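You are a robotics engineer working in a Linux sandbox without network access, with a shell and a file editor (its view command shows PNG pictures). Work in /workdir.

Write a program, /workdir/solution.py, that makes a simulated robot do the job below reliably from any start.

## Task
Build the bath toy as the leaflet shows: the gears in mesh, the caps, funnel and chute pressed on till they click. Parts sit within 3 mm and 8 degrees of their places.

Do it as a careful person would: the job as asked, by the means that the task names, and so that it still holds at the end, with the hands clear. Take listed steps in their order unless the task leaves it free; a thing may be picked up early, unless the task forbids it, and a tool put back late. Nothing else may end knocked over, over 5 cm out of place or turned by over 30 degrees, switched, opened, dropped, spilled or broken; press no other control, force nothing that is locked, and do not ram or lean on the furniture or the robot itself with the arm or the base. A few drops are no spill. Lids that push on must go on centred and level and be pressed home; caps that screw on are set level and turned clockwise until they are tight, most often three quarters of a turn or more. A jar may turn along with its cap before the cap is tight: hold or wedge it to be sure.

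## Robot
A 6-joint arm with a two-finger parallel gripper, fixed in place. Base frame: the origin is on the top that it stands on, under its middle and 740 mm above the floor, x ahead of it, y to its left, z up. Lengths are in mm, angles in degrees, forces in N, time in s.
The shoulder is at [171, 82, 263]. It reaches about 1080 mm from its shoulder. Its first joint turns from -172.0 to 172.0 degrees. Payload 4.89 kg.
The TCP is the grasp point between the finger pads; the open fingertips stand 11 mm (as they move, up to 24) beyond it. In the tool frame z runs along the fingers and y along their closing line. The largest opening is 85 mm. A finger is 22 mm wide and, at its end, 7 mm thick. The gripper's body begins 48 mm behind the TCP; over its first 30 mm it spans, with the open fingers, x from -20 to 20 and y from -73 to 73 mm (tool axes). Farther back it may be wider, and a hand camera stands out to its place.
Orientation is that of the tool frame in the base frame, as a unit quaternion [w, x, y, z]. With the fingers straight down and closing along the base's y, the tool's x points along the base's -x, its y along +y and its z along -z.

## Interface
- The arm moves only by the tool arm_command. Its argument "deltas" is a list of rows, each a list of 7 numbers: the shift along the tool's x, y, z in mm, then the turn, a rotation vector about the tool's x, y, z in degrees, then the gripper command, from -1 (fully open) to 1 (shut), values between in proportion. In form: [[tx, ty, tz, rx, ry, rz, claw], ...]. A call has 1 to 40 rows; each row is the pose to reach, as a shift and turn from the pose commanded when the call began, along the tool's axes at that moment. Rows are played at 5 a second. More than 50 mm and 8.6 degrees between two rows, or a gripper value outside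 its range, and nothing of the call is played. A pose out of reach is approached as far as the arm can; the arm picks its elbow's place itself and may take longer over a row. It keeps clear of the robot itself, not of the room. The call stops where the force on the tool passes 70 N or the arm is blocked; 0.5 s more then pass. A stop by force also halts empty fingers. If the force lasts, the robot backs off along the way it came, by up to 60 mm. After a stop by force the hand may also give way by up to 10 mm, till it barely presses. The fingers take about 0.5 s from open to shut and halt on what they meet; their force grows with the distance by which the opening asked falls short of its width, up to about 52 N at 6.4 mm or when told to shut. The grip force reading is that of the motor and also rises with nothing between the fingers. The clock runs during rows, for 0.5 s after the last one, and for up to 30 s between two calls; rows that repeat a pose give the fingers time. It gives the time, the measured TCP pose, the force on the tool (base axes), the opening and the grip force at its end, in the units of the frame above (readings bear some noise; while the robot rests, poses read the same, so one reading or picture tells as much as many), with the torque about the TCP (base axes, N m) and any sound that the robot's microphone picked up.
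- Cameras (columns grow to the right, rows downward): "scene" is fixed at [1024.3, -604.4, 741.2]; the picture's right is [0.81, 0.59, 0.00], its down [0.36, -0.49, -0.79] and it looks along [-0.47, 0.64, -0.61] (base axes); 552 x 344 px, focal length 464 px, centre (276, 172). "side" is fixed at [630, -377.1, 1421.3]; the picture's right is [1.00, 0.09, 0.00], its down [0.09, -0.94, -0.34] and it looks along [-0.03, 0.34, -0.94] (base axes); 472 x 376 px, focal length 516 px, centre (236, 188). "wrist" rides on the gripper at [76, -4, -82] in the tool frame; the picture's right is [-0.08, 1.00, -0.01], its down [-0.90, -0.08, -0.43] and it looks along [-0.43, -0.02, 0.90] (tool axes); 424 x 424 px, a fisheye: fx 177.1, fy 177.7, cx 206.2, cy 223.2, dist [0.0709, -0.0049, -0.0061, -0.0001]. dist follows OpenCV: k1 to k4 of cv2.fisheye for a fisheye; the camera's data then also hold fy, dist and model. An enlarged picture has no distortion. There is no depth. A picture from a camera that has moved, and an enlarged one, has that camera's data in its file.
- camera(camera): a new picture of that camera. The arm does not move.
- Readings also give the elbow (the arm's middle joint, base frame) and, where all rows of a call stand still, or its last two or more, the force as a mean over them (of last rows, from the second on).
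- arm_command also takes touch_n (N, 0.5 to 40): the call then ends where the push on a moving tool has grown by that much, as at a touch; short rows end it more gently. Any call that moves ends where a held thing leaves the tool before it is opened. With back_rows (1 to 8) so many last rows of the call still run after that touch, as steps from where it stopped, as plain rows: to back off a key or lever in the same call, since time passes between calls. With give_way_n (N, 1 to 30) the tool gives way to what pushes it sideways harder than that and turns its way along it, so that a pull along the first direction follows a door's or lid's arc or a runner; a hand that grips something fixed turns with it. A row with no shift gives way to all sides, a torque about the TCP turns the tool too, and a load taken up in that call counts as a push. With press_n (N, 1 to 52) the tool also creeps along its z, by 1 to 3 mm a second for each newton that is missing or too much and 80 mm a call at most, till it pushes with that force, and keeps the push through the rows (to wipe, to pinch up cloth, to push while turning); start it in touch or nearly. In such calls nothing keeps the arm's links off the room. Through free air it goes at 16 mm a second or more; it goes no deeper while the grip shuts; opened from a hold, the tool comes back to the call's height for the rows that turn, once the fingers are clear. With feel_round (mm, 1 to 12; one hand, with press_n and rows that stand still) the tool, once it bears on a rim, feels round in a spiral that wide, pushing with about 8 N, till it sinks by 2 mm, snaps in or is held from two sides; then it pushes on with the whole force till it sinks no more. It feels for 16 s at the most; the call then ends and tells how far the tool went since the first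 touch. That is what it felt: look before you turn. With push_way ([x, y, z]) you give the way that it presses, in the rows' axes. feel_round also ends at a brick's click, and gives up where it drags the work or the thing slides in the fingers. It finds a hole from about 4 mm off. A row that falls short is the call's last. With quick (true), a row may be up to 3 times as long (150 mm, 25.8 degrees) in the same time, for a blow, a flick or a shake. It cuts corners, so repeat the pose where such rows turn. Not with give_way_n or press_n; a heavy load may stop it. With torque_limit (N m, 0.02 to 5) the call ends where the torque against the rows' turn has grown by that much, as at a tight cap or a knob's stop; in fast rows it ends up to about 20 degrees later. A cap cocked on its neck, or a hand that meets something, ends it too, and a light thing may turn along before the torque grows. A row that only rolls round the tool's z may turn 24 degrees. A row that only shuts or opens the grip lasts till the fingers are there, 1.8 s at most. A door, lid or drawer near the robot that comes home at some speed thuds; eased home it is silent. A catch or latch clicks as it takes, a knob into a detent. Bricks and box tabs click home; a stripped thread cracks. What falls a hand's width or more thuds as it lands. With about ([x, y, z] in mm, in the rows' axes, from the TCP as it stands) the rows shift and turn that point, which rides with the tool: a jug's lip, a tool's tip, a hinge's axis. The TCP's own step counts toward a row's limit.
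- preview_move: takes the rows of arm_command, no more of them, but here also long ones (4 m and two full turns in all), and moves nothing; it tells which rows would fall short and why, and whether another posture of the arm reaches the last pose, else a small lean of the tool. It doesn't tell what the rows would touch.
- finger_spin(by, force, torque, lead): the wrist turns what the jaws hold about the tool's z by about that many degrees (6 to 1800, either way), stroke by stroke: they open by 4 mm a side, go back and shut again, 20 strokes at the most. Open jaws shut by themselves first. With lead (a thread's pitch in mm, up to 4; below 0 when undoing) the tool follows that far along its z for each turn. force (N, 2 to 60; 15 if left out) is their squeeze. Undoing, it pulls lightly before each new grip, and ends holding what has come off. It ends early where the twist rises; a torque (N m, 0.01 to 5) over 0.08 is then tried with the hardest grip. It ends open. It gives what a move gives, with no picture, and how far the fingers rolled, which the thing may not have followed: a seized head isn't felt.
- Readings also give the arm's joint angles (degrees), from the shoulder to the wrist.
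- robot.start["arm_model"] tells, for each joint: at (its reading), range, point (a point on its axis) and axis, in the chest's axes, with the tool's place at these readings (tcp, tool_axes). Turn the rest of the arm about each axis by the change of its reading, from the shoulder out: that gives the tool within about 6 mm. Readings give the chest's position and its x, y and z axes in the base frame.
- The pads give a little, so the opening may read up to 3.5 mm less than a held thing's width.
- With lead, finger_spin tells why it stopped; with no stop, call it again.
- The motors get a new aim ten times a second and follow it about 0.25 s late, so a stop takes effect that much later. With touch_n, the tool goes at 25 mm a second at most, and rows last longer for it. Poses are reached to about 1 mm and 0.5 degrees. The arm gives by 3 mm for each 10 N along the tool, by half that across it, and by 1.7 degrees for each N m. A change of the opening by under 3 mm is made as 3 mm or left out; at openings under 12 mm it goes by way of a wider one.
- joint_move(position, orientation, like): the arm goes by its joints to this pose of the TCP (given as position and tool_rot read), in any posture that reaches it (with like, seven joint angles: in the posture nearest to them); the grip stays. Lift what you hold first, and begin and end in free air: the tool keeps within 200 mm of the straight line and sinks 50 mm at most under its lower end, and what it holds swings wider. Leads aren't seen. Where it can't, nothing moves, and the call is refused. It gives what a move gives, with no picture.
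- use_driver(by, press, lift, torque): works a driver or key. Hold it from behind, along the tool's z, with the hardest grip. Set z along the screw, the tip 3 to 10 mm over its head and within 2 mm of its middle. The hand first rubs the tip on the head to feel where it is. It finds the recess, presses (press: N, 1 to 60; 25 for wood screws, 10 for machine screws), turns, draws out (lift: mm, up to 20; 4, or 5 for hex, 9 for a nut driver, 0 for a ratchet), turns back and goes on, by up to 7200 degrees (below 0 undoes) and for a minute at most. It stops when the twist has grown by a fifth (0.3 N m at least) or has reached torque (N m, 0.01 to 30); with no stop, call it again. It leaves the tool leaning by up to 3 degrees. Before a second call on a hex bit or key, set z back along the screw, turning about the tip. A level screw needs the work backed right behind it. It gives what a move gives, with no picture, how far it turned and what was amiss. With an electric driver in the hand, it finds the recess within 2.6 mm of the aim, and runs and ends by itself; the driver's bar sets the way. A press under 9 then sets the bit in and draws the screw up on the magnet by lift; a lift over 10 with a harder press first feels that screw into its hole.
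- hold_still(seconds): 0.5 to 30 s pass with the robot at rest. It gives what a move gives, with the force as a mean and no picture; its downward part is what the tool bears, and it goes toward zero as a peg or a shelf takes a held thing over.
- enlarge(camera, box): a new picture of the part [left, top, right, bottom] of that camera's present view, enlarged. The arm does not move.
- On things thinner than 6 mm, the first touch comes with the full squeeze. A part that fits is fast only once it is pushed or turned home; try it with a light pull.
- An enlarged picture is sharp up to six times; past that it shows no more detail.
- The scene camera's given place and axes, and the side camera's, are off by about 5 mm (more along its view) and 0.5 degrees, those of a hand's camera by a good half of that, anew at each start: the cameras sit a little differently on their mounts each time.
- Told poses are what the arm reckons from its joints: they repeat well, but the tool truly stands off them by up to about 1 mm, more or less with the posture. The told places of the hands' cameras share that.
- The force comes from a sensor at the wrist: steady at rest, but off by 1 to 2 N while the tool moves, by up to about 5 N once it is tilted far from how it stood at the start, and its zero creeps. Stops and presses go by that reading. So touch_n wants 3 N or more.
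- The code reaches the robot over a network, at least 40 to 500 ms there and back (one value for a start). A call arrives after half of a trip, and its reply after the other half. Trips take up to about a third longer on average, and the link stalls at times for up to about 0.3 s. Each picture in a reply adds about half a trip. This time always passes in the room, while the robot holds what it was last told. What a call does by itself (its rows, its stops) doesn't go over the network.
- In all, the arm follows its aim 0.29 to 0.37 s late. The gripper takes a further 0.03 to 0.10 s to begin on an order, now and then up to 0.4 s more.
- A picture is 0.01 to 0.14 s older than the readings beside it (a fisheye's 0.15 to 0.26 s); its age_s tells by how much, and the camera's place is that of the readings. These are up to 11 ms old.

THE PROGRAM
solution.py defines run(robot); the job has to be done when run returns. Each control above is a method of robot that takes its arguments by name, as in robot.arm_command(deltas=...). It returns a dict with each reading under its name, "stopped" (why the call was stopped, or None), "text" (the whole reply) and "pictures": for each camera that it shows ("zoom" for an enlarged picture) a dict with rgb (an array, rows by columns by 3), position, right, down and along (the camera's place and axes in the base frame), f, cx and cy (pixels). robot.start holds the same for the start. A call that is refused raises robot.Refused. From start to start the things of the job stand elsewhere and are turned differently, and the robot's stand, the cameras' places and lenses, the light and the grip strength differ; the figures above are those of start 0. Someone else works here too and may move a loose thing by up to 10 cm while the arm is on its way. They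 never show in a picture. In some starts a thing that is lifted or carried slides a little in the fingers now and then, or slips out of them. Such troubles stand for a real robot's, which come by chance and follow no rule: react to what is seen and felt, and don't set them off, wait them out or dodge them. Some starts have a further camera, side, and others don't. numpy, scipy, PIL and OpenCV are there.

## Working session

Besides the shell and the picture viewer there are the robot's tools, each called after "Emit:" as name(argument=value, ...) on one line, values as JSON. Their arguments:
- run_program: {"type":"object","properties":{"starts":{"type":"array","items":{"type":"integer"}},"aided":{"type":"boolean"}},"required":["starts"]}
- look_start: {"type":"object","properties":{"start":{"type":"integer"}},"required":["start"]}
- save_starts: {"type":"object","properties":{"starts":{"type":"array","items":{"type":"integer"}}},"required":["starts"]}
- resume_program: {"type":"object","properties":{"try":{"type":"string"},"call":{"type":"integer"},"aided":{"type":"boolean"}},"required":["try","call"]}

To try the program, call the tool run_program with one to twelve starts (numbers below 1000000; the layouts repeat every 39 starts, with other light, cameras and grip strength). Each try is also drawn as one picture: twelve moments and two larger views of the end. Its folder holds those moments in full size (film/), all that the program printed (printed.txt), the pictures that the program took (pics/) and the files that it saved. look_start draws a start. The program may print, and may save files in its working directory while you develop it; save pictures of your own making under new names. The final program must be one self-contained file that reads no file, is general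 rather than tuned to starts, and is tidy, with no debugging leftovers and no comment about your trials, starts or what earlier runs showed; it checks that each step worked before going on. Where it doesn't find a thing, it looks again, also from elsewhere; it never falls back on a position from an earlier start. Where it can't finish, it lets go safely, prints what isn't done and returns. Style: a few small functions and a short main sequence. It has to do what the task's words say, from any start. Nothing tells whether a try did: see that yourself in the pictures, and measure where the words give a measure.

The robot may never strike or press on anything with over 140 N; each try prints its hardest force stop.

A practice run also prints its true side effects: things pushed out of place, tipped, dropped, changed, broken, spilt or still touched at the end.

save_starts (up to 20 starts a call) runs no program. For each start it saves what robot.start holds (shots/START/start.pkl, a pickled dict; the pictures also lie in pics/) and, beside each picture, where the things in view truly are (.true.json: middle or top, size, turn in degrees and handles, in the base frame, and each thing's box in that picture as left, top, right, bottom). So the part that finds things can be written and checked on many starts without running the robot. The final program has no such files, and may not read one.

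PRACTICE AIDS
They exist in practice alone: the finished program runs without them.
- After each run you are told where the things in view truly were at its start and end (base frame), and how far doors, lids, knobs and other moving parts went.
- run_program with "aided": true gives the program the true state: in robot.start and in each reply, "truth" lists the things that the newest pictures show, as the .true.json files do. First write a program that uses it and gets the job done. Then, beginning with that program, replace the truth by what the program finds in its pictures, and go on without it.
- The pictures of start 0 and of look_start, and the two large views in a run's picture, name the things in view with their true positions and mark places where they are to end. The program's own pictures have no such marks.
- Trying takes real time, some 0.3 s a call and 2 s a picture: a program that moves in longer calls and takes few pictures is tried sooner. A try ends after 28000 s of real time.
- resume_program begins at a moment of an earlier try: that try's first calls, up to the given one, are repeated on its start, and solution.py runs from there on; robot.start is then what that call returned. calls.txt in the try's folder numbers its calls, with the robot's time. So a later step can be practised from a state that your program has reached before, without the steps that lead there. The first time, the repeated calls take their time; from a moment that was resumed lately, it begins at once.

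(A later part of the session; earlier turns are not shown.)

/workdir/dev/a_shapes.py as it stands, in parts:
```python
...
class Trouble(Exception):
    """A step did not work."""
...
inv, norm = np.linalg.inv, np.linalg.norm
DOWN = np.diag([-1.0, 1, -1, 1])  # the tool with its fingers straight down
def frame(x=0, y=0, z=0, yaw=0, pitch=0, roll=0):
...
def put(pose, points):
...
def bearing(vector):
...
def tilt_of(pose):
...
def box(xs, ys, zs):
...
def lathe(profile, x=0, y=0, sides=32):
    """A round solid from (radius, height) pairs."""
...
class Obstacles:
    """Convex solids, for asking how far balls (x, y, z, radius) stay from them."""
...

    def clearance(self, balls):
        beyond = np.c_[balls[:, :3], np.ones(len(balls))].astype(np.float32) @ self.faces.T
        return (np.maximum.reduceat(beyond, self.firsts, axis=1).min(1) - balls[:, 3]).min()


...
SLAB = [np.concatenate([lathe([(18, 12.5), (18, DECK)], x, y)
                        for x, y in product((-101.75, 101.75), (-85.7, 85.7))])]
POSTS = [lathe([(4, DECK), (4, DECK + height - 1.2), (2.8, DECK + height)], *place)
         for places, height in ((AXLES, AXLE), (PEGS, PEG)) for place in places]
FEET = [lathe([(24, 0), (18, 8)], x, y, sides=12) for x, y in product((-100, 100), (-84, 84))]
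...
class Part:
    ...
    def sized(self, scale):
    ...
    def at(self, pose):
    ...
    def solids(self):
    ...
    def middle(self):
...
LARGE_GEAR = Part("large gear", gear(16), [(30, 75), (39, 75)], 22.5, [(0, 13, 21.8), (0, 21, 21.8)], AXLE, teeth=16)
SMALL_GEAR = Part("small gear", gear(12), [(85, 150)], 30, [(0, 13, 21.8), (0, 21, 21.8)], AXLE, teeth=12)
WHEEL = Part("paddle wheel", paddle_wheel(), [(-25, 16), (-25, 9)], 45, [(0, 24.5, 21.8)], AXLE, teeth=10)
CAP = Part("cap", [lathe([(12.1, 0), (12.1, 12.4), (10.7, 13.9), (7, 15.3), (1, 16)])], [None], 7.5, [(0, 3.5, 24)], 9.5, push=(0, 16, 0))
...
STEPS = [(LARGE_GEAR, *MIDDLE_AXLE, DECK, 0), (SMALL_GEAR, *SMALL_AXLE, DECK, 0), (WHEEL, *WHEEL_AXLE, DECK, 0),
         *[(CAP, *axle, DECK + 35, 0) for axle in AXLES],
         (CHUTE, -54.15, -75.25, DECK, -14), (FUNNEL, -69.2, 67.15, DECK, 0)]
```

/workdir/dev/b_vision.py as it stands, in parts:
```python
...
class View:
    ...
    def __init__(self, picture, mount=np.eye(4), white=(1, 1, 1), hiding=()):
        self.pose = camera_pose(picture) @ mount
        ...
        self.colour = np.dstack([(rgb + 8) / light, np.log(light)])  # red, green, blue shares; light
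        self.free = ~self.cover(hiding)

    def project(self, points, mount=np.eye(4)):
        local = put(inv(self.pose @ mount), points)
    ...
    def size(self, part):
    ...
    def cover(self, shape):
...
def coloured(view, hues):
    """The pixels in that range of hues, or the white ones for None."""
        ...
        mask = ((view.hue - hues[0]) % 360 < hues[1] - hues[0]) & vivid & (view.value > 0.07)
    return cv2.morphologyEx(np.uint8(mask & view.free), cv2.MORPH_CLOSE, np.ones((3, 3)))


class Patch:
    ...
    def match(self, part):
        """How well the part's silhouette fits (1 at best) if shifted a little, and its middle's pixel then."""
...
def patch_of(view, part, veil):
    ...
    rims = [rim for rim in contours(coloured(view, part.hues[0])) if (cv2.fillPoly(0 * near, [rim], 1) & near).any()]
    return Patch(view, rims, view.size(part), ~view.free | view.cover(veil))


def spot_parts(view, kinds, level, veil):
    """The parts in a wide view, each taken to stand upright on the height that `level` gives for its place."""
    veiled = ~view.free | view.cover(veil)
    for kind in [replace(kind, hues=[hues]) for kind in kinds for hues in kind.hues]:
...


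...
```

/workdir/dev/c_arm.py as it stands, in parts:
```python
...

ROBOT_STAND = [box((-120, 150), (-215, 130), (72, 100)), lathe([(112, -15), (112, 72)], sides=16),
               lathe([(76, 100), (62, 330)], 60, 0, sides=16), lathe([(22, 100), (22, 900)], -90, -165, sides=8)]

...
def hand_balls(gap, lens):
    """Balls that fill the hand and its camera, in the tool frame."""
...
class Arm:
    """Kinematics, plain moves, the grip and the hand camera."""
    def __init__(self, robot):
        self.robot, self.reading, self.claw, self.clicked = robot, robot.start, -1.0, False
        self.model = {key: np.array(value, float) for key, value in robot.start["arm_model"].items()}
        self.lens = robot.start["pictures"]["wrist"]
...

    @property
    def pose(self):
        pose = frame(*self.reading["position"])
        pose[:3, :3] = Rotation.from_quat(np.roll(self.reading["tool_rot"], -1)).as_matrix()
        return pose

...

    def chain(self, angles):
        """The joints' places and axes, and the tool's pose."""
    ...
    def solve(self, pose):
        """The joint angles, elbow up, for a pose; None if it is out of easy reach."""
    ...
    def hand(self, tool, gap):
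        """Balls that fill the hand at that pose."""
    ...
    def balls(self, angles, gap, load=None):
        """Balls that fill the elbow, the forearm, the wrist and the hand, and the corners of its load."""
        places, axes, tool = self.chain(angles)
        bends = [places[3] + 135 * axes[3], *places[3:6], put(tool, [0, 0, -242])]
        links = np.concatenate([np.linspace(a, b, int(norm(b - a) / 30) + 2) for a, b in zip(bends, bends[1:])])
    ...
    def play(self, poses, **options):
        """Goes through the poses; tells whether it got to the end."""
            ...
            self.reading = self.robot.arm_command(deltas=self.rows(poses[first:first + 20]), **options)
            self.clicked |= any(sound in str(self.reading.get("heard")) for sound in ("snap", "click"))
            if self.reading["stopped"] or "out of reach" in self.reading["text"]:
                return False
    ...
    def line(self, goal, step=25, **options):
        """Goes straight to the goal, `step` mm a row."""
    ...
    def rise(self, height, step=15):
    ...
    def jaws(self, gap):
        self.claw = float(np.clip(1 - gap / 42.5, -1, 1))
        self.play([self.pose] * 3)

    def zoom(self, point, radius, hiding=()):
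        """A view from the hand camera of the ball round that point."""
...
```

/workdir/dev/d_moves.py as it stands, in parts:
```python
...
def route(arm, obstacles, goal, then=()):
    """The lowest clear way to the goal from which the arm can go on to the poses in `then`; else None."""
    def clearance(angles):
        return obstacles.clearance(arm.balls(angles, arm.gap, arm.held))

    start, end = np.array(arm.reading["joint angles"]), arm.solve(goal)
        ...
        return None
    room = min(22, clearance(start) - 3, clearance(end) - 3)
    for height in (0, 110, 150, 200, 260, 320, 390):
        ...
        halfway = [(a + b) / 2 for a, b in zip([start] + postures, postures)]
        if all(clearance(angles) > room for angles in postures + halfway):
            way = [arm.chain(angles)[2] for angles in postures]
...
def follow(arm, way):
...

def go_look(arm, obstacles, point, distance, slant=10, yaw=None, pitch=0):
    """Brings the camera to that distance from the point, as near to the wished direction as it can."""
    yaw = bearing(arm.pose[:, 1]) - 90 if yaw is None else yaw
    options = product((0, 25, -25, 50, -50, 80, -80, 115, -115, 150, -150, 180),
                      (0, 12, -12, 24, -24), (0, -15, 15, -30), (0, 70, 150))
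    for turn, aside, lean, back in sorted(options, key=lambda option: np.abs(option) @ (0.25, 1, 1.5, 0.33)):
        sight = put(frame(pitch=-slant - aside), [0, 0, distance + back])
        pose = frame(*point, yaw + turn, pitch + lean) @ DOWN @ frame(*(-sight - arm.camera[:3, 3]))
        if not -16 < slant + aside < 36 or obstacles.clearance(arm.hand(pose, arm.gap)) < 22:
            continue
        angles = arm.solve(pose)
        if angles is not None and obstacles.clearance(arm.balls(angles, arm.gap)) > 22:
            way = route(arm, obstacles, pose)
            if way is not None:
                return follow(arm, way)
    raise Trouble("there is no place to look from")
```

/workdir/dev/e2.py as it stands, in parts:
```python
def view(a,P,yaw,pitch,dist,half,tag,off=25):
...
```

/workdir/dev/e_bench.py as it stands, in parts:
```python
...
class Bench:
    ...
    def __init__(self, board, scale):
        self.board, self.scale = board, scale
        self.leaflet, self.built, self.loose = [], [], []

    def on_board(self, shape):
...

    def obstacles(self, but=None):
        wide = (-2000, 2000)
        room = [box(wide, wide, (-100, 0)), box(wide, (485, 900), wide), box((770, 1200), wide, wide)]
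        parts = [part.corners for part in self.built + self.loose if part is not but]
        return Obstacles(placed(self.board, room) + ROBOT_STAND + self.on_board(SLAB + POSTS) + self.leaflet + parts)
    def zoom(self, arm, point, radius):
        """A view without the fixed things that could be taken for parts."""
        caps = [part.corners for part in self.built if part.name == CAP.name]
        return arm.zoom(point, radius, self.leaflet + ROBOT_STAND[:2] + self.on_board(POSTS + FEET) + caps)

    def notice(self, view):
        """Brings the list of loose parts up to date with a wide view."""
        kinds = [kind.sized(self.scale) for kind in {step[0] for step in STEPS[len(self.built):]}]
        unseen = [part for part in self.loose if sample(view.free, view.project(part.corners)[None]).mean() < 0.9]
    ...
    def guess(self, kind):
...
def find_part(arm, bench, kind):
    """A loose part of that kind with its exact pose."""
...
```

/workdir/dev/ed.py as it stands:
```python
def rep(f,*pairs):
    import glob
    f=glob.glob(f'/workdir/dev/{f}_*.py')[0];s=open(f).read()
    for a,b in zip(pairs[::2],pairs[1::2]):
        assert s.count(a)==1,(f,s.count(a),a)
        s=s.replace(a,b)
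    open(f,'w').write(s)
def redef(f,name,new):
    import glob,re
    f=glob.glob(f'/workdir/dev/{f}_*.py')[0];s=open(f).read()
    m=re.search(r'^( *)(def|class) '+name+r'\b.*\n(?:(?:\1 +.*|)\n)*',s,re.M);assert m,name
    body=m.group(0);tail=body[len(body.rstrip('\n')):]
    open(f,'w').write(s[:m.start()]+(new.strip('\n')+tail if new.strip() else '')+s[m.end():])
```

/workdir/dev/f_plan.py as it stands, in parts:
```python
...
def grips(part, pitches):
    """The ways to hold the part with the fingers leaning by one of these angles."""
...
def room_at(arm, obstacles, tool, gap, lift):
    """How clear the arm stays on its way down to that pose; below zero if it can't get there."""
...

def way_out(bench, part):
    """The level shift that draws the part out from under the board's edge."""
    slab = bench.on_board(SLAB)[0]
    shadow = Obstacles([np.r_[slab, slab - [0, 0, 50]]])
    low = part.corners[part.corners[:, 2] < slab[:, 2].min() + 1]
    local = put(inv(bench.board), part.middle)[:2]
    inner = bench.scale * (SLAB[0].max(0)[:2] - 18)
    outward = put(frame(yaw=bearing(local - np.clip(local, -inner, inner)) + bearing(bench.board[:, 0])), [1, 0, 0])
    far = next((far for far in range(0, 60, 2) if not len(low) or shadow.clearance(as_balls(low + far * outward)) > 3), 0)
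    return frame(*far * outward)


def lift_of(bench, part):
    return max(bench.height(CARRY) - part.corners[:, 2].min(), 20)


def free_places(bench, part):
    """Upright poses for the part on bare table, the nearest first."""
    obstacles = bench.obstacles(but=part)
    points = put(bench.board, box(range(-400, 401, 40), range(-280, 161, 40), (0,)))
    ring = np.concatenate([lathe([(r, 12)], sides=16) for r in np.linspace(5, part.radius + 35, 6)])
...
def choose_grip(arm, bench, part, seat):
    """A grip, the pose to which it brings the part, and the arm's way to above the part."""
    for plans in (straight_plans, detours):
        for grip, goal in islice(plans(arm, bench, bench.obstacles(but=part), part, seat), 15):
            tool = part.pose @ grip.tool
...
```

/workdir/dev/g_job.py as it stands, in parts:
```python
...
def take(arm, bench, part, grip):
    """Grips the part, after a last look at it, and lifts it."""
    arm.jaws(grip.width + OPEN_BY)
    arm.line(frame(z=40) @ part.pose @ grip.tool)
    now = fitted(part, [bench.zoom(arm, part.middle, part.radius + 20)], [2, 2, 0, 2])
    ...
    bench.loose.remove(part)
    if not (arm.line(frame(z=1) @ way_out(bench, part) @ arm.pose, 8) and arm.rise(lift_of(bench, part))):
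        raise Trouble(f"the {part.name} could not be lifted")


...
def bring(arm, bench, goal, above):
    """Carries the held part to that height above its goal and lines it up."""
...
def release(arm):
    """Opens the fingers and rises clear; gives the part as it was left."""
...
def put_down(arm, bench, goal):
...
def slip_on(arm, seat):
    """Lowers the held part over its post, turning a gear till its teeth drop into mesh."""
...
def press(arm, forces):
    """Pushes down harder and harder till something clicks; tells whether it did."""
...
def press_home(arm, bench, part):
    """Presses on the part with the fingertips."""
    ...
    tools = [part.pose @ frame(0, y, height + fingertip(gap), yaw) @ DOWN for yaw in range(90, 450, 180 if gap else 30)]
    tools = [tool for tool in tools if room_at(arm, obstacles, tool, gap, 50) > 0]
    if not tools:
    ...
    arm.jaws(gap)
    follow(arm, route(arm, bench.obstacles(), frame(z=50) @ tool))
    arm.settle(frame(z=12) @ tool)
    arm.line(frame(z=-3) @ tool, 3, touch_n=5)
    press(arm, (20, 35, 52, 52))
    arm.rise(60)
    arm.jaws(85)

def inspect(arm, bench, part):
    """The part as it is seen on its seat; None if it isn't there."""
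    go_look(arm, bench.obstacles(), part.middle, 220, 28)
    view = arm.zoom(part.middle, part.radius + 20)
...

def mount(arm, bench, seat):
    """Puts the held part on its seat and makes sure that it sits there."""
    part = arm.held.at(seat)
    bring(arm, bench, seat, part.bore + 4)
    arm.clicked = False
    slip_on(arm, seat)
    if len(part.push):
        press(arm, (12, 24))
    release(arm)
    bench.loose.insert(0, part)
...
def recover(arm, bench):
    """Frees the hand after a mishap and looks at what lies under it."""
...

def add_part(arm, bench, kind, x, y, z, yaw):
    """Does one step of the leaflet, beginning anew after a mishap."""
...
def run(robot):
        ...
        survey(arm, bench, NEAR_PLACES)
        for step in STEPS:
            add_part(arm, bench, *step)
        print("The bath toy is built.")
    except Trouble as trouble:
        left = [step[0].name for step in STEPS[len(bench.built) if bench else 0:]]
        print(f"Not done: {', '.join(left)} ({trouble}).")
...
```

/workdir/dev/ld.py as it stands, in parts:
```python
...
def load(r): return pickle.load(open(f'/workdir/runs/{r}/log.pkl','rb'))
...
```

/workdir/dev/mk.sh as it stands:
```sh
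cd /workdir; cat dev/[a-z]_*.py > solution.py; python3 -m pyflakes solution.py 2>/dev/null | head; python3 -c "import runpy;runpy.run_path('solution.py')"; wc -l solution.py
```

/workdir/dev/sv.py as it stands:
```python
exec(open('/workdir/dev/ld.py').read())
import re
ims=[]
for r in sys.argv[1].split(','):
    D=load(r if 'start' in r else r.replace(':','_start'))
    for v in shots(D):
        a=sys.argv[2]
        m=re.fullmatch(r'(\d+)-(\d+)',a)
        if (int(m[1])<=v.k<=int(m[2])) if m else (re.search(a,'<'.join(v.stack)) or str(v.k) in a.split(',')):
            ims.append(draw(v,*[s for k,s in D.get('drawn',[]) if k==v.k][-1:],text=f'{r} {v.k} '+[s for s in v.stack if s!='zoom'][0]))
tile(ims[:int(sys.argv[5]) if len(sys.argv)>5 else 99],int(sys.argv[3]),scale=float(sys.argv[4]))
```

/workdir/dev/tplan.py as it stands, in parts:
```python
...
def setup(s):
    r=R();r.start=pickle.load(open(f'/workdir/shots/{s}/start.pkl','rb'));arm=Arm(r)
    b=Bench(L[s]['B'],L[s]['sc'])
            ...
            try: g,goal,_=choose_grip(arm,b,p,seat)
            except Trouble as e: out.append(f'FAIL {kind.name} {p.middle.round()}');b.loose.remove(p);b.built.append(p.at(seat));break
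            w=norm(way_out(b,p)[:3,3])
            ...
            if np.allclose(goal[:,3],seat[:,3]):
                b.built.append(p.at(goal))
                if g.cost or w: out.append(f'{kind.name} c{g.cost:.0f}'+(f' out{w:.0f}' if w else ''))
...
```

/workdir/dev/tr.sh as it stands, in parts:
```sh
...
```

View /tmp/m.png

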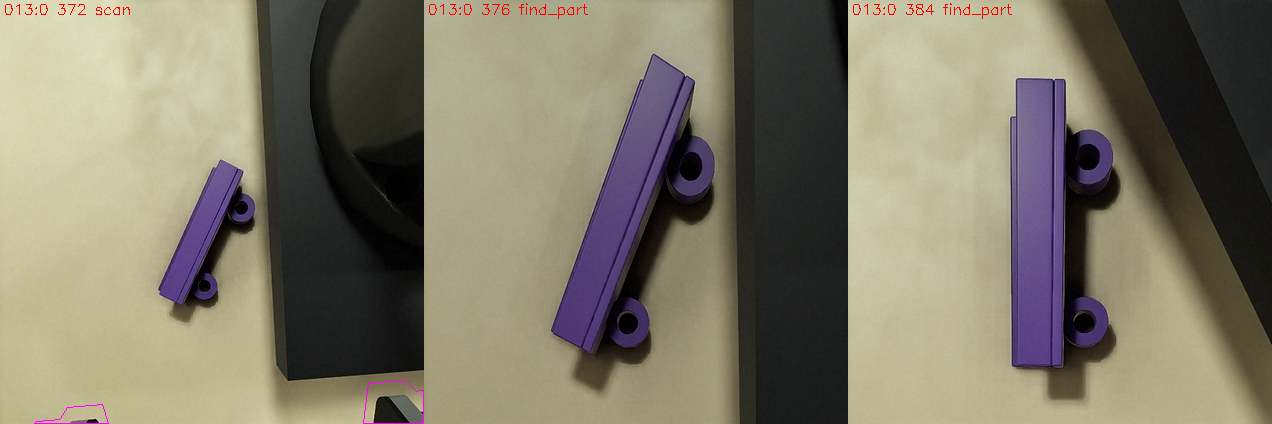

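```bash
cd /workdir && cat > /tmp/e.py <<'E'
exec(open('/workdir/dev/ed.py').read())
redef('a','clearance','''
    def gaps(self, balls):
        """How far each ball stays from each solid."""
        beyond = np.c_[balls[:, :3], np.ones(len(balls))].astype(np.float32) @ self.faces.T
        return np.maximum.reduceat(beyond, self.firsts, axis=1) - balls[:, 3:]

    def clearance(self, balls):
        return self.gaps(balls).min()
''')
rep('c','places[3] + 135 * axes[3]','places[3] + 165 * axes[3]')
rep('d','''    def clearance(angles):
        return obstacles.clearance(arm.balls(angles, arm.gap, arm.held))
''','''    def gaps(angles):  # to each solid: the elbow's, and that of all the rest
        return np.minimum.reduceat(obstacles.gaps(arm.balls(angles, arm.gap, arm.held)), [0, 1])
''','room = min(22, clearance(start) - 3, clearance(end) - 3)','room = np.minimum(22, np.minimum(gaps(start), gaps(end)) - 3)',
'all(clearance(angles) > room for','all(np.all(gaps(angles) > room) for')
E
python3 /tmp/e.py; cat > dev/keep.py <<'E'
exec(open('/workdir/dev/ld.py').read())
import re
class R: pass
O=Obstacles(ROBOT_STAND);rows=[]
for r in sys.argv[1:]:
    D=load(r);rb=R();rb.start=D['start'];arm=Arm(rb)
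    for c in D['log']:
        if c['r'] and 'position' in c['r']: arm.reading=c['r']
        if c['name']=='preview_move' and c['r']:
            t=c['r'].get('would fall short','');d=c['kw']['deltas']
            if t and "robot's body" not in t: continue
            first=int(re.match(r'row (\d+)',t)[1]) if t else len(d)+1
            for k,row in enumerate(d[:first],1):
                T=frame(*row[:3]);T[:3,:3]=Rotation.from_rotvec(row[3:6],degrees=True).as_matrix();T=arm.pose@T
                if norm(T[:2,3])>430 and k<first: continue
                a=arm.solve(T)
                if a is None: continue
                B=arm.balls(a,arm.gap);H=arm.hand(T,arm.gap);g=O.gaps(H);P,A,_=arm.chain(a)
                up=np.linspace(P[1],P[3]+131*A[3],20);du=(norm(H[:,None,:3]-up,axis=2).min(1)-H[:,3]).min()
                rows.append((k==first,*g.min(0),*O.gaps(B[:len(B)-len(H)]).min(0)[[0,2,3]],du,a[3],a[5],arm.gap,O.gaps(arm.hand(T,85)).min(0)[0],*hand_balls(arm.gap,arm.camera[:3,3])[g[:,0].argmin()]))
rows=np.array(rows);np.set_printoptions(precision=0,threshold=99999)
print('bad plate foot col pole | arm: plate col pole | upper elbow j5 gap plate85 ball')
bad=rows[rows[:,0]==1];ok=rows[rows[:,0]==0];print(len(ok),len(bad))
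print('min ok',ok[:,1:9].min(0),ok[:,9].max(),ok[:,10].min(),ok[:,10].max())
print(np.unique((bad/3).round()*3,axis=0)[::max(1,len(bad)//60)][:40].astype(int))
print(ok[np.argsort(ok[:,1])[:5]].astype(int))
E
python3 dev/keep.py 013_start0 013_start8 013_start20 012_start8 011_start8
```

```text
Traceback (most recent call last):
  File "/workdir/dev/keep.py", line 6, in <module>
    D=load(r);rb=R();rb.start=D['start'];arm=Arm(rb)
  File "<string>", line 5, in load
FileNotFoundError: [Errno 2] No such file or directory: '/workdir/runs/012_start8/log.pkl'
```

```bash
cd /workdir && python3 dev/keep.py 013_start0 013_start8 013_start20 011_start8
```

```text
bad plate foot col pole | arm: plate col pole | upper elbow j5 gap plate85 ball
5798 374
min ok [ 2. 48. 25. 94. 78. 17. 19. 66.] 157.99956450951237 88.36283934282798 123.80055250107958
[[  0  -9  48  42 285  75  72 282 195 153 120  84  -9   9  63 -42   9]
 [  0  -6  51  42 288  75  78 282 207 153 120  84  -9  -9 -63 -42   9]
 [  0  -6  54  45 294  75  81 282 210 150 120  84  -6  -9 -63 -42   9]
 [  0  -3  54  51 294  75  81 309 204 150 120  84  -3   9  63 -42   9]
 [  0   0  54  51 291  75  81 309 204 150 120  84   0   9  63 -42   9]
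 [  0   6  57  57 294  69 129 357 225 144 123  84   6   9  60 -51   9]
 [  0  81 108  51 207 273  45 120  51 156  90  84  81   3 -45   6   3]
 [  0  90 117  51 207 285  54 120  54 153  90  84  90   3 -45   6   3]
 [  0  93 126  36 285 288  57  81  72 153  90  84  93   6  45   6   3]
 [  0  99 129  27 201 294  78 129  78 150  93  84  99  -6 -45   6   3]
 [  0 105 135  36 219 300  69 123  72 153  90  84 105  -6 -45   6   3]
 [  0 108 135  51 228 303  72 126  48 153  90  84 108  -6 -45   6   3]
 [  0 114 141  48 195 309  78 117  60 150  90  84 114   6  45   6   3]
 [  0 117 147  45 285 312  84 132  72 150  90  84 117   3 -45   6   3]
 [  0 147 174  24 201 342 111 129  81 144  93  84 147  -6 -45   6   3]
 [  0 168 195  30 195 330 123 126  75 144  90  84 168  -6  45   6   3]
 [  0 171 198  33 192 324 123 129  72 144  90  84 171  -6  45   6   3]
 [  0 210 237  57 189 327 135 129  84 138  90  84 210  -6  45   6   3]
 [  0 225 252  60 183 282 132 153  75 135  90  84 225  -6  45   6   3]]
[[  0   1  56  42 294  97  79 192 174 145 119  84   1  -7  45   7   3]
 [  0   1  56  42 294  97  79 192 174 145 119  84   1  -7  45   7   3]
 [  0   2  70  58 315 127  67 150 172 147 114  84   2  -7  52   0   3]
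 [  0   2  70  58 315 127  67 150 172 147 114  84   2  -7  52   0   3]
 [  0   2  62  49 304 112  70 168 173 146 117  84   2  -7  45   7   3]]
```

```bash
cd /workdir && cat > /tmp/e.py <<'E'
exec(open('/workdir/dev/ed.py').read())
rep('b','''        self.free = ~self.cover(hiding)
''','''        self.free = ~self.cover(hiding)
        self.unknown = self.free.copy()  # the pixels that no known part accounts for
''','np.uint8(mask & view.free)','np.uint8(mask & view.unknown)')
rep('c','''ROBOT_STAND = [box((-120, 150), (-215, 130), (72, 100)), lathe([(112, -15), (112, 72)], sides=16),
               lathe([(76, 100), (62, 330)], 60, 0, sides=16), lathe([(22, 100), (22, 900)], -90, -165, sides=8)]''',
'''ROBOT_STAND = [box((-124, 154), (-219, 134), (68, 104)), lathe([(112, -15), (112, 72)], sides=16),
               lathe([(86, 100), (72, 330)], 60, 0, sides=16), lathe([(32, 100), (32, 900)], -90, -165, sides=8)]''',
'''        self.robot, self.reading, self.claw, self.clicked = robot, robot.start, -1.0, False
''','''        self.robot, self.reading, self.claw = robot, robot.start, -1.0
        self.heard = ""  # the sounds of the present step
''','''            self.clicked |= any(sound in str(self.reading.get("heard")) for sound in ("snap", "click"))
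''','''            self.heard += str(self.reading.get("heard", ""))
''','''    def chain(self''','''    @property
    def clicked(self):
        return any(sound in self.heard.split("pop")[-1] for sound in ("snap", "click"))

    def chain(self''','''        self.play([self.pose] * 3)
''','''        if not self.play([self.pose] * 3):
            self.play([self.pose] * 3)
''')
rep('d','''    for turn, aside, lean, back in sorted(options, key=lambda option: np.abs(option) @ (0.25, 1, 1.5, 0.33)):
        sight = put(frame(pitch=-slant - aside), [0, 0, distance + back])
        pose = frame(*point, yaw + turn, pitch + lean) @ DOWN @ frame(*(-sight - arm.camera[:3, 3]))
        if not -16 < slant + aside < 36 or obstacles.clearance(arm.hand(pose, arm.gap)) < 22:
            continue
        angles = arm.solve(pose)
        if angles is not None and obstacles.clearance(arm.balls(angles, arm.gap)) > 22:
            way = route(arm, obstacles, pose)
            if way is not None:
                return follow(arm, way)
    raise Trouble("there is no place to look from")
''','''    for turn, aside, lean, back in sorted(options, key=lambda option: np.abs(option) @ (0.25, 1, 1.5, 0.33)):
        sight = put(frame(pitch=-slant - aside), [0, 0, distance + back])
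        pose = frame(*point, yaw + turn, pitch + lean) @ DOWN @ frame(*(-sight - arm.camera[:3, 3]))
        if -16 < slant + aside < 36 and obstacles.clearance(arm.hand(pose, arm.gap)) > 22:
            angles = arm.solve(pose)
            if angles is not None and obstacles.clearance(arm.balls(angles, arm.gap)) > 22:
                yield pose


def go_look(arm, obstacles, point, distance, slant=10, yaw=None, pitch=0):
    yaw = bearing(arm.pose[:, 1]) - 90 if yaw is None else yaw
    for pose in islice(lookouts(arm, obstacles, point, distance, slant, yaw, pitch), 60):
        if way := route(arm, obstacles, pose):
            return follow(arm, way)
    raise Trouble("there is no clear way to a place to look from")
''','''def go_look(arm, obstacles, point, distance, slant=10, yaw=None, pitch=0):
    """Brings the camera to that distance from the point, as near to the wished direction as it can."""
    yaw = bearing(arm.pose[:, 1]) - 90 if yaw is None else yaw
''','''def lookouts(arm, obstacles, point, distance, slant, yaw, pitch):
    """Clear poses with the camera on the point, those nearest to the wished distance and direction first."""
''')
rep('e','''        self.leaflet, self.built, self.loose = [], [], []
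''','''        self.leaflet, self.loose = [], []
        self.built = {}  # for each step that is done, its part
''','''self.built + self.loose if part''','''[*self.built.values(), *self.loose] if part''',
'''        caps = [part.corners for part in self.built if part.name == CAP.name]
        return arm.zoom(point, radius, self.leaflet + ROBOT_STAND[:2] + self.on_board(POSTS + FEET) + caps)
''','''        view = arm.zoom(point, radius, self.leaflet + ROBOT_STAND[:2])
        view.unknown &= ~view.cover(self.on_board(POSTS + FEET))
        for part in self.built.values():
            view.unknown &= coloured(view, part.hues[-1]) & view.cover([part.corners]) == 0
        return view
''','''{step[0] for step in STEPS[len(self.built):]}''','''{step[0] for step in STEPS if step not in self.built}''')
redef('f','way_out','''
def way_out(bench, part):
    """The least level shift that draws the part out from under the board, the stand or the paddle wheel."""
    def plan(solids):
        return cv2.convexHull(np.concatenate(solids)[:, :2].astype(np.float32))

    wheel = [other.solids[2] for other in bench.built.values() if other.name == WHEEL.name]
    pairs = [(plan(low), plan([roof + rim for rim in lathe([(3, 0)], sides=8)]))
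             for roof in bench.on_board(SLAB) + ROBOT_STAND[:1] + wheel
             if (low := [solid for solid in part.solids if solid[:, 2].min() < roof[:, 2].min() + 1])]
    for shift in sorted(np.float32(list(product(range(-60, 61, 2), repeat=2))), key=norm):
        if not any(cv2.intersectConvexConvex(low + shift, roof)[0] > 0 for low, roof in pairs):
            return frame(*shift)
    return frame()
''')
rep('f','''    for plans in (straight_plans, detours):
''','''    arm.jaws(part.grips[0][2] + OPEN_BY)
    for plans in (straight_plans, detours):
''')
rep('g','''    arm.jaws(grip.width + OPEN_BY)
''','','''    if not (arm.line(frame(z=1) @ way_out(bench, part) @ arm.pose, 8) and arm.rise(lift_of(bench, part))):
        raise Trouble(f"the {part.name} could not be lifted")
''','''    for shift in (frame(z=1) @ way_out(bench, part), frame(z=lift_of(bench, part))):
        if not arm.line(shift @ arm.pose, 5, touch_n=10):
            raise Trouble(f"the {part.name} could not be lifted")
''','if room_at(arm, obstacles, tool, gap, 50) > 0','if room_at(arm, obstacles, frame(z=3) @ tool, gap, 50) > 0',
'''    press(arm, (20, 35, 52, 52))
''','''    press(arm, (20, 35, 52, 52))
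    print("  pressed", arm.clicked, (arm.pose - tool)[:3, 3].round(1))  #D
''')
redef('g','mount','''
def mount(arm, bench, seat):
    """Puts the held part on its seat and lets go of it."""
    bring(arm, bench, seat, arm.held.bore + 4)
    slip_on(arm, seat)
    if len(arm.held.push):
        press(arm, (12, 24))
    release(arm)
''')
redef('g','add_part','''
def fetch(arm, bench, seated):
    """Brings a loose part of that kind to the seat, by way of a handier place if need be."""
    for _ in range(4):
        part = find_part(arm, bench, seated)
        grip, goal, way = choose_grip(arm, bench, part, seated.pose)
        print("  grip", round(180 - tilt_of(grip.tool)), grip.cost, goal[:3, 3].round())  #D
        follow(arm, way)
        take(arm, bench, part, grip)
        if np.allclose(goal[:, 3], seated.pose[:, 3]):
            return mount(arm, bench, goal)
        put_down(arm, bench, goal)


def add_part(arm, bench, step, doubt):
    """Does one step of the leaflet, beginning anew after a mishap. In doubt, it looks at the seat first."""
    kind, *place, yaw = step
    seated = kind.sized(bench.scale).at(bench.board @ frame(*np.multiply(place, bench.scale), yaw))
    for attempt in range(8):
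        print("STEP", kind.name)  #D
        try:
            if not (seen := (doubt or attempt) and inspect(arm, bench, seated)):
                fetch(arm, bench, seated)
            if not (seen := seen or inspect(arm, bench, seated)):
                raise Trouble(f"the {kind.name} is not on its seat")
            bench.loose = [part for part in bench.loose if norm(part.middle[:2] - seen.middle[:2]) > 25]
            if len(kind.push) and not arm.clicked:
                press_home(arm, bench, seated)
            return seen
        except Trouble as trouble:
            print(f"Trying again: {trouble}")
            recover(arm, bench)
    raise Trouble(f"the {kind.name} could not be fitted")


def build(arm, bench):
    """Goes through the leaflet; where something is heard to pop off, through the pressed parts once more."""
    for rounds in range(4):
        for step in STEPS:
            arm.heard = ""
            if step not in bench.built or rounds and step[0].push:
                bench.built.pop(step, None)
                bench.built[step] = add_part(arm, bench, step, rounds > 0)
            if "pop" in arm.heard:
                break
        else:
            return
    raise Trouble("parts keep popping off")
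''')
rep('g','''        for step in STEPS:
            add_part(arm, bench, *step)
        print("The''','''        build(arm, bench)
        print("The''','STEPS[len(bench.built) if bench else 0:]]','STEPS if not (bench and step in bench.built)]',
'''    obstacles = bench.obstacles(but=part)
    tools = [part''','''    obstacles = bench.obstacles()
    tools = [part''','route(arm, bench.obstacles(), frame(z=50) @ tool)','route(arm, bench.obstacles(also=[part]), frame(z=50) @ tool)',
'go_look(arm, bench.obstacles(), part.middle, 220, 28)','go_look(arm, bench.obstacles(also=[part]), part.middle, 220, 28)')
rep('e','def obstacles(self, but=None):','def obstacles(self, but=None, also=()):','*self.loose] if','*self.loose, *also] if')
E
python3 /tmp/e.py; sed -i 's/b.built.append(p.at(seat))/b.built[len(b.built)]=p.at(seat)/; s/b.built.append(p.at(goal))/b.built[len(b.built)]=p.at(goal)/; s/;arm=Arm(r)/;arm=Arm(r);arm.jaws=lambda g:0/' dev/tplan.py; sh dev/mk.sh;  python3 dev/tplan.py 0 18 22 30 34 35 38
```

```text
1259 solution.py
0 1.3 large gear c0 out10; MOVE chute p48 c16 r135; chute c4; funnel c4
18 2.0 small gear c4 out18; MOVE paddle wheel p12 c4 r931; cap c4 out2; chute c4 out3; funnel c4
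22 1.3 cap c4 out4; MOVE cap p12 c4 r284; chute c4 out22; funnel c4
30 1.3 chute c4; MOVE funnel p12 c16 r572; funnel c4
34 2.2 MOVE cap p24 c8 r207; MOVE chute p12 c4 r292; funnel c4
35 0.8 paddle wheel c0 out7; chute c4 out32; funnel c4
38 0.8 large gear c0 out22; funnel c4
```

```bash
cd /workdir && cat > /tmp/e.py <<'E'
exec(open('/workdir/dev/ed.py').read())
rep('e','''self.leaflet + ROBOT_STAND[:2])
        view.unknown &= ~view.cover(self.on_board(POSTS + FEET))
''','''self.leaflet + ROBOT_STAND[:2] + self.on_board(POSTS + FEET))
''')
rep('b','view.size(part), ~view.free | view.cover(veil))','view.size(part), ~view.unknown | view.cover(veil))','veiled = ~view.free | view.cover(veil)','veiled = ~view.unknown | view.cover(veil)')
rep('z','[-900:]','[-450:]')
E
python3 /tmp/e.py; sh dev/mk.sh
```

```text
1258 solution.py
```

Emit:
run_program(starts=[0,3,35,20,30,34], aided=true)

```text
start 0: the program ran to its end; ended at 667 s after 492 calls; force stops 0; side effects: none; picture: runs/018_start0/film.png
truly, at the start (base frame, mm): paddle wheel middle [960.0, 80.0, 17.0], turned 166.0 degrees; large gear middle [724.0, 70.0, 17.0], turned 147.0 degrees; small gear middle [434.0, -98.0, 17.0], turned 122.0 degrees; hub cap middle [235.0, 299.0, 8.0], turned -19.0 degrees; hub cap middle [880.0, 45.0, 8.0], turned 155.0 degrees; hub cap middle [867.0, 170.0, 8.0], turned 54.0 degrees; toy funnel middle [339.0, 229.0, 15.0], turned -44.0 degrees; water chute middle [186.0, 48.0, 14.0], turned -107.0 degrees
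truly, at the end (base frame, mm): paddle wheel middle [545.0, 134.0, 35.0], turned 166.0 degrees; large gear middle [590.0, 107.0, 35.0], turned 147.0 degrees; small gear middle [637.0, 140.0, 35.0], turned 137.0 degrees; hub cap middle [637.0, 141.0, 61.0], turned -58.0 degrees; hub cap middle [590.0, 108.0, 61.0], turned 162.0 degrees; hub cap middle [545.0, 135.0, 61.0], turned 53.0 degrees; toy funnel middle [538.0, 206.0, 33.0], turned -12.0 degrees; water chute middle [528.0, 69.0, 32.0], turned -13.0 degrees; leaflet middle [720.0, 440.0, 134.0], turned -9.0 degrees
Trying again: the small gear has moved
The bath toy is built. cpu 13

start 3: the program ran to its end; ended at 501 s after 411 calls; force stops 0; side effects: none; picture: runs/018_start3/film.png
truly, at the start (base frame, mm): paddle wheel middle [333.0, -205.0, 10.0], turned 42.0 degrees; large gear middle [726.0, -225.0, 10.0], turned -3.0 degrees; small gear middle [785.0, -344.0, 10.0], turned 68.0 degrees; hub cap middle [571.0, -24.0, 1.0], turned -135.0 degrees; hub cap middle [799.0, -177.0, 1.0], turned -115.0 degrees; hub cap middle [796.0, -285.0, 1.0], turned 13.0 degrees; toy funnel middle [585.0, -302.0, 8.0], turned -166.0 degrees; water chute middle [339.0, -105.0, 7.0], turned 176.0 degrees; leaflet middle [487.0, 177.0, 135.0], turned -1.0 degrees
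truly, at the end (base frame, mm): paddle wheel middle [496.0, -140.0, 27.0], turned 45.0 degrees; large gear middle [543.0, -157.0, 27.0], turned -2.0 degrees; small gear middle [580.0, -120.0, 27.0], turned 89.0 degrees; hub cap middle [543.0, -157.0, 51.0], turned -151.0 degrees; hub cap middle [496.0, -140.0, 51.0], turned -115.0 degrees; hub cap middle [580.0, -120.0, 51.0], turned 23.0 degrees; toy funnel middle [479.0, -75.0, 25.0], turned -3.0 degrees; water chute middle [491.0, -203.0, 24.0], turned -3.0 degrees; leaflet middle [487.0, 177.0, 135.0], turned -1.0 degrees
The bath toy is built. cpu 9

start 35: the program ran to its end; ended at 503 s after 406 calls; force stops 1, the hardest at 78 N; side effects: none; picture: runs/018_start35/film.png
truly, at the start (base frame, mm): paddle wheel middle [18.0, 423.0, 11.0], turned 144.0 degrees; large gear middle [260.0, 625.0, 11.0], turned -64.0 degrees; small gear middle [115.0, 880.0, 11.0], turned -83.0 degrees; hub cap middle [293.0, 298.0, 1.0], turned 135.0 degrees; hub cap middle [72.0, 797.0, 1.0], turned 142.0 degrees; hub cap middle [12.0, 838.0, 1.0], turned -79.0 degrees; toy funnel middle [320.0, 458.0, 9.0], turned -82.0 degrees; water chute middle [122.0, 463.0, 8.0], turned 6.0 degrees
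truly, at the end (base frame, mm): paddle wheel middle [117.0, 558.0, 29.0], turned 149.0 degrees; large gear middle [122.0, 612.0, 29.0], turned -53.0 degrees; small gear middle [71.0, 641.0, 29.0], turned -77.0 degrees; hub cap middle [70.0, 640.0, 56.0], turned 176.0 degrees; hub cap middle [121.0, 612.0, 56.0], turned 132.0 degrees; hub cap middle [117.0, 558.0, 56.0], turned -88.0 degrees; toy funnel middle [54.0, 521.0, 27.0], turned 103.0 degrees; water chute middle [185.0, 571.0, 26.0], turned 103.0 degrees; leaflet middle [-192.0, 503.0, 131.0], turned 106.0 degrees
The bath toy is built. cpu 10

start 20: the program ran to its end; ended at 396 s after 308 calls; force stops 0; side effects: none; picture: runs/018_start20/film.png
truly, at the start (base frame, mm): paddle wheel middle [499.0, -416.0, 14.0], turned -53.0 degrees; large gear middle [201.0, -320.0, 14.0], turned 122.0 degrees; small gear middle [94.0, -286.0, 14.0], turned -5.0 degrees; hub cap middle [433.0, -494.0, 5.0], turned -161.0 degrees; hub cap middle [102.0, -395.0, 5.0], turned 19.0 degrees; hub cap middle [-37.0, -312.0, 5.0], turned -132.0 degrees; toy funnel middle [552.0, -601.0, 12.0], turned 136.0 degrees; water chute middle [422.0, -728.0, 11.0], turned -135.0 degrees; leaflet middle [163.0, -656.0, 121.0], turned 142.0 degrees
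truly, at the end (base frame, mm): paddle wheel middle [499.0, -416.0, 14.0], turned -53.0 degrees; large gear middle [307.0, -407.0, 33.0], turned 125.0 degrees; small gear middle [86.0, -210.0, 14.0], turned -4.0 degrees; hub cap middle [433.0, -494.0, 5.0], turned -161.0 degrees; hub cap middle [102.0, -395.0, 5.0], turned 19.0 degrees; hub cap middle [-37.0, -312.0, 5.0], turned -132.0 degrees; toy funnel middle [552.0, -601.0, 12.0], turned 136.0 degrees; water chute middle [422.0, -728.0, 11.0], turned -135.0 degrees; leaflet middle [163.0, -656.0, 121.0], turned 142.0 degrees
: the small gear can't be gripped where it lies
Trying again: the small gear can't be gripped where it lies
Trying again: the small gear can't be gripped where it lies
Trying again: the small gear can't be gripped where it lies
Trying again: the small gear can't be gripped where it lies
Trying again: the small gear can't be gripped where it lies
Not done: small gear, paddle wheel, cap, cap, cap, chute, funnel (the small gear could not be fitted). cpu 13

start 30: the program ran to its end; ended at 506 s after 412 calls; force stops 0; side effects: none; picture: runs/018_start30/film.png
truly, at the start (base frame, mm): paddle wheel middle [360.0, -390.0, 11.0], turned -153.0 degrees; large gear middle [956.0, -129.0, 11.0], turned 5.0 degrees; small gear middle [762.0, -281.0, 11.0], turned -73.0 degrees; hub cap middle [502.0, 17.0, 2.0], turned -75.0 degrees; hub cap middle [743.0, -187.0, 2.0], turned -75.0 degrees; hub cap middle [698.0, -48.0, 2.0], turned -65.0 degrees; toy funnel middle [533.0, -322.0, 9.0], turned -166.0 degrees; water chute middle [375.0, -180.0, 8.0], turned -104.0 degrees; leaflet middle [619.0, 157.0, 118.0], turned -6.0 degrees
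truly, at the end (base frame, mm): paddle wheel middle [524.0, -185.0, 29.0], turned -133.0 degrees; large gear middle [575.0, -199.0, 29.0], turned 5.0 degrees; small gear middle [611.0, -155.0, 29.0], turned -57.0 degrees; hub cap middle [575.0, -199.0, 55.0], turned -98.0 degrees; hub cap middle [612.0, -155.0, 55.0], turned -77.0 degrees; hub cap middle [524.0, -185.0, 55.0], turned -80.0 degrees; toy funnel middle [499.0, -118.0, 27.0], turned 3.0 degrees; water chute middle [525.0, -254.0, 26.0], turned 3.0 degrees; leaflet middle [619.0, 157.0, 118.0], turned -6.0 degrees
The bath toy is built. cpu 9

start 34: the program ran to its end; ended at 769 s after 510 calls; force stops 0; side effects: none; picture: runs/018_start34/film.png
truly, at the start (base frame, mm): paddle wheel middle [306.0, -458.0, 17.0], turned 65.0 degrees; large gear middle [460.0, -465.0, 17.0], turned -92.0 degrees; small gear middle [699.0, -482.0, 17.0], turned 150.0 degrees; hub cap middle [257.0, -64.0, 7.0], turned 176.0 degrees; hub cap middle [929.0, -184.0, 7.0], turned -139.0 degrees; hub cap middle [836.0, -305.0, 7.0], turned 134.0 degrees; toy funnel middle [304.0, -285.0, 15.0], turned -12.0 degrees; water chute middle [173.0, -267.0, 14.0], turned 15.0 degrees; leaflet middle [525.0, -30.0, 126.0], turned -22.0 degrees
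truly, at the end (base frame, mm): paddle wheel middle [473.0, -300.0, 36.0], turned 74.0 degrees; large gear middle [522.0, -327.0, 36.0], turned -80.0 degrees; small gear middle [571.0, -292.0, 36.0], turned 138.0 degrees; hub cap middle [522.0, -327.0, 63.0], turned 169.0 degrees; hub cap middle [473.0, -299.0, 63.0], turned -161.0 degrees; hub cap middle [570.0, -292.0, 63.0], turned 126.0 degrees; toy funnel middle [466.0, -224.0, 34.0], turned -12.0 degrees; water chute middle [456.0, -369.0, 33.0], turned -12.0 degrees; leaflet middle [525.0, -30.0, 126.0], turned -22.0 degrees
Trying again: the small gear has moved
The bath toy is built. cpu 12
```

```bash
cd /workdir; grep -B8 -A3 -m1 'stops so far' runs/018_start35/trace.txt | cut -c1-230; grep -h -e '^  pressed' runs/018_*/trace.txt; sh dev/tr.sh 018 20 230 | sed -n '/STEP small/,$p' | head -30
```

```text
    #350 t422.5 play<jaws<press_home n3  p[186.9, 590.8, 136.5] f[-0.2, 0.0, -0.2] g54.4  
    #352 t427.3 play<follow<press_home n20  p[196.6, 582.4, 116.7] f[-0.1, 0.3, 0.3] g54.4  
    #353 t431.9 play<follow<press_home n20  p[203.1, 570.9, 96.0] f[-0.4, 0.2, 0.1] g54.4  
    #354 t433.4 play<follow<press_home n4  p[204.2, 568.9, 94.0] f[0.2, 0.3, 0.1] g54.4  
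    #355 t434.9 play<line<settle n4  p[204.6, 569.5, 55.0] f[-0.3, 0.1, 0.7] g54.4  
    #356 t436.6 play<line<press_home n5 {'touch_n': 5} p[205.2, 569.5, 45.4] f[-0.2, 0.6, 1.0] g54.4 stopped in row 5: the force on the tool changed by as much as was aske 
    #357 t438.4 play<press<press_home n6 {'press_n': 20} p[205.4, 570.6, 45.4] f[-1.7, -2.4, 20.2] g52.9  
    #358 t440.3 play<press<press_home n6 {'press_n': 35} p[205.3, 571.0, 44.2] f[-2.9, -5.1, 34.5] g54.1  
    #359 t441.6 play<press<press_home n6 {'press_n': 52} p[205.3, 571.0, 44.2] f[-0.2, -0.5, 1.1] g54.4 stopped in row 4: the force on the tool passed its limit at 78 N (the  {'heard': 'snap', 'stops so far': '1, the hardest at 78
  pressed True [0.6 1.6 0.9]
    #360 t443.0 play<line<rise n4  p[205.5, 570.9, 104.1] f[-0.4, 0.6, 0.0] g54.7  {'stops so far': '1, the hardest at 78 N'}
    #361 t444.5 play<jaws<press_home n3  p[205.5, 570.9, 104.0] f[-0.4, 0.2, 0.1] g85.2  {'stops so far': '1, the hardest at 78 N'}
  pressed True [ 0.8 -0.1  0.5]
  pressed True [ 0.7 -0.5  0.4]
  pressed True [ 1.4 -1.3  1.7]
  pressed True [ 0.1  0.  -0.8]
  pressed True [ 0.9 -0.2  0.6]
  pressed True [ 0.7 -1.2  1.2]
  pressed True [0.6 1.6 0.9]
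STEP small gear
    upright 0.92 [  93.7 -286.5   -2.8] 0.79 [  93.7 -286.4   -4. ]
  found small gear [  93.7 -286.4   13.3] tilt 0 score 0.79
  grip 0 4.0 [ 251. -422.   14.]
  last look [-0.9 -1.5  0. ] 0.0
Trying again: the small gear has moved
STEP small gear
  inspect [2.8 2.2 2.6] 0.09
    PREVIEW would fall short: row 22, 23, 24, 25, 26, 27 (row 22: the arm would meet the robot's body; short by 5.0 mm and 6.0 degrees; no clear posture reaches the last pose from here; it does with the tool turn
    PREVIEW would fall short: row 6, 7, 8 (row 6: the arm would meet the robot's body; short by 10.0 mm and 0.0 degrees; no clear posture reaches the last pose from here; it does with the tool turned by [11.0, 10
    upright -1.25 [  86.1 -209.8   -3.8] 0.82 [  85.9 -210.1   -4.1]
  found small gear [  85.9 -210.1   13.2] tilt 0 score 0.82
Trying again: the small gear can't be gripped where it lies
STEP small gear
  inspect [-4.8  5.4 16.3] 0.07
    PREVIEW would fall short: row 6, 7, 8 (row 6: the arm would meet the robot's body; short by 9.0 mm and 0.0 degrees; no clear posture reaches the last pose from here; it does with the tool turned by [11.0, 10.
    upright -0.59 [  85.9 -209.9   -0.8] 0.92 [  85.5 -210.2   -3.9]
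  found small gear [  85.5 -210.2   13.4] tilt 0 score 0.92
Trying again: the small gear can't be gripped where it lies
STEP small gear
  inspect [-0.1  0.3  5.1] 0.06
    PREVIEW would fall short: row 6, 7, 8 (row 6: the arm would meet the robot's body; short by 10.0 mm and 0.0 degrees; no clear posture reaches the last pose from here; it does with the tool turned by [11.0, 10
    upright -1.09 [  85.2 -209.7   -3.7] 0.84 [  85.6 -210.    -4.1]
  found small gear [  85.6 -210.    13.2] tilt 0 score 0.84
Trying again: the small gear can't be gripped where it lies
STEP small gear
  inspect [-3.3  5.  14.5] 0.06
    PREVIEW would fall short: row 6, 7, 8 (row 6: the arm would meet the robot's body; short by 10.0 mm and 0.0 degrees; no clear posture reaches the last pose from here; it does with the tool turned by [11.0, 10
    upright -0.83 [  85.8 -209.9   -3.2] 0.9 [  85.7 -210.1   -4. ]
  found small gear [  85.7 -210.1   13.3] tilt 0 score 0.9
```

```bash
cd /workdir && cat > /tmp/a.py <<'E'
__name__='x'
exec(open('/workdir/dev/tplan.py').read())
arm,b=setup(20)
p=b.guess(SMALL_GEAR);b.loose.remove(p);p=p.at(frame(85.6,-210,-4));b.loose.append(p);b.loose.remove(b.guess(LARGE_GEAR))
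O=b.obstacles(but=p);res=[]
for g in grips(p,range(-72,73,12)):
    t=p.pose@g.tool;G=O.gaps(arm.hand(t,g.width+13));G2=O.gaps(arm.hand(frame(z=45)@t,g.width+13))
    if G.min()>-3: res.append((g.cost,round(180-tilt_of(t)),round(bearing(t[:,2])),G.min().round(1),G.min(0).argmin(),G2.min().round(1),G2.min(0).argmin(),arm.solve(t) is not None))
for r in sorted(res)[:20]: print(*r)
E
python3 /tmp/a.py; python3 dev/sv.py 018:20 '100-135' 5 0.8
```

```text
16.0 36 90 -2.4 3 -12.7 3 True
16.0 48 75 -2.3 3 -17.0 3 False
16.0 48 75 -2.3 3 -17.0 3 True
16.0 48 90 2.2 3 -13.4 3 False
16.0 48 90 2.2 3 -13.4 3 True
16.0 48 105 -2.3 3 -17.0 3 True
16.0 48 105 -2.3 3 -17.0 3 True
20.0 36 90 -2.4 3 -16.5 3 True
20.0 36 90 -2.4 3 -16.5 3 True
20.0 48 75 -2.3 3 -17.6 3 False
20.0 48 75 -2.3 3 -17.6 3 True
20.0 48 75 -1.3 3 -14.2 3 False
20.0 48 75 -1.3 3 -14.2 3 True
20.0 48 90 0.1 3 -14.8 3 False
20.0 48 90 1.0 3 -14.8 3 True
20.0 48 90 2.2 3 -18.0 3 False
20.0 48 90 2.2 3 -18.0 3 True
20.0 48 90 6.2 3 -10.9 3 False
20.0 48 90 6.2 3 -10.9 3 True
20.0 48 105 -2.3 3 -17.6 3 True
```

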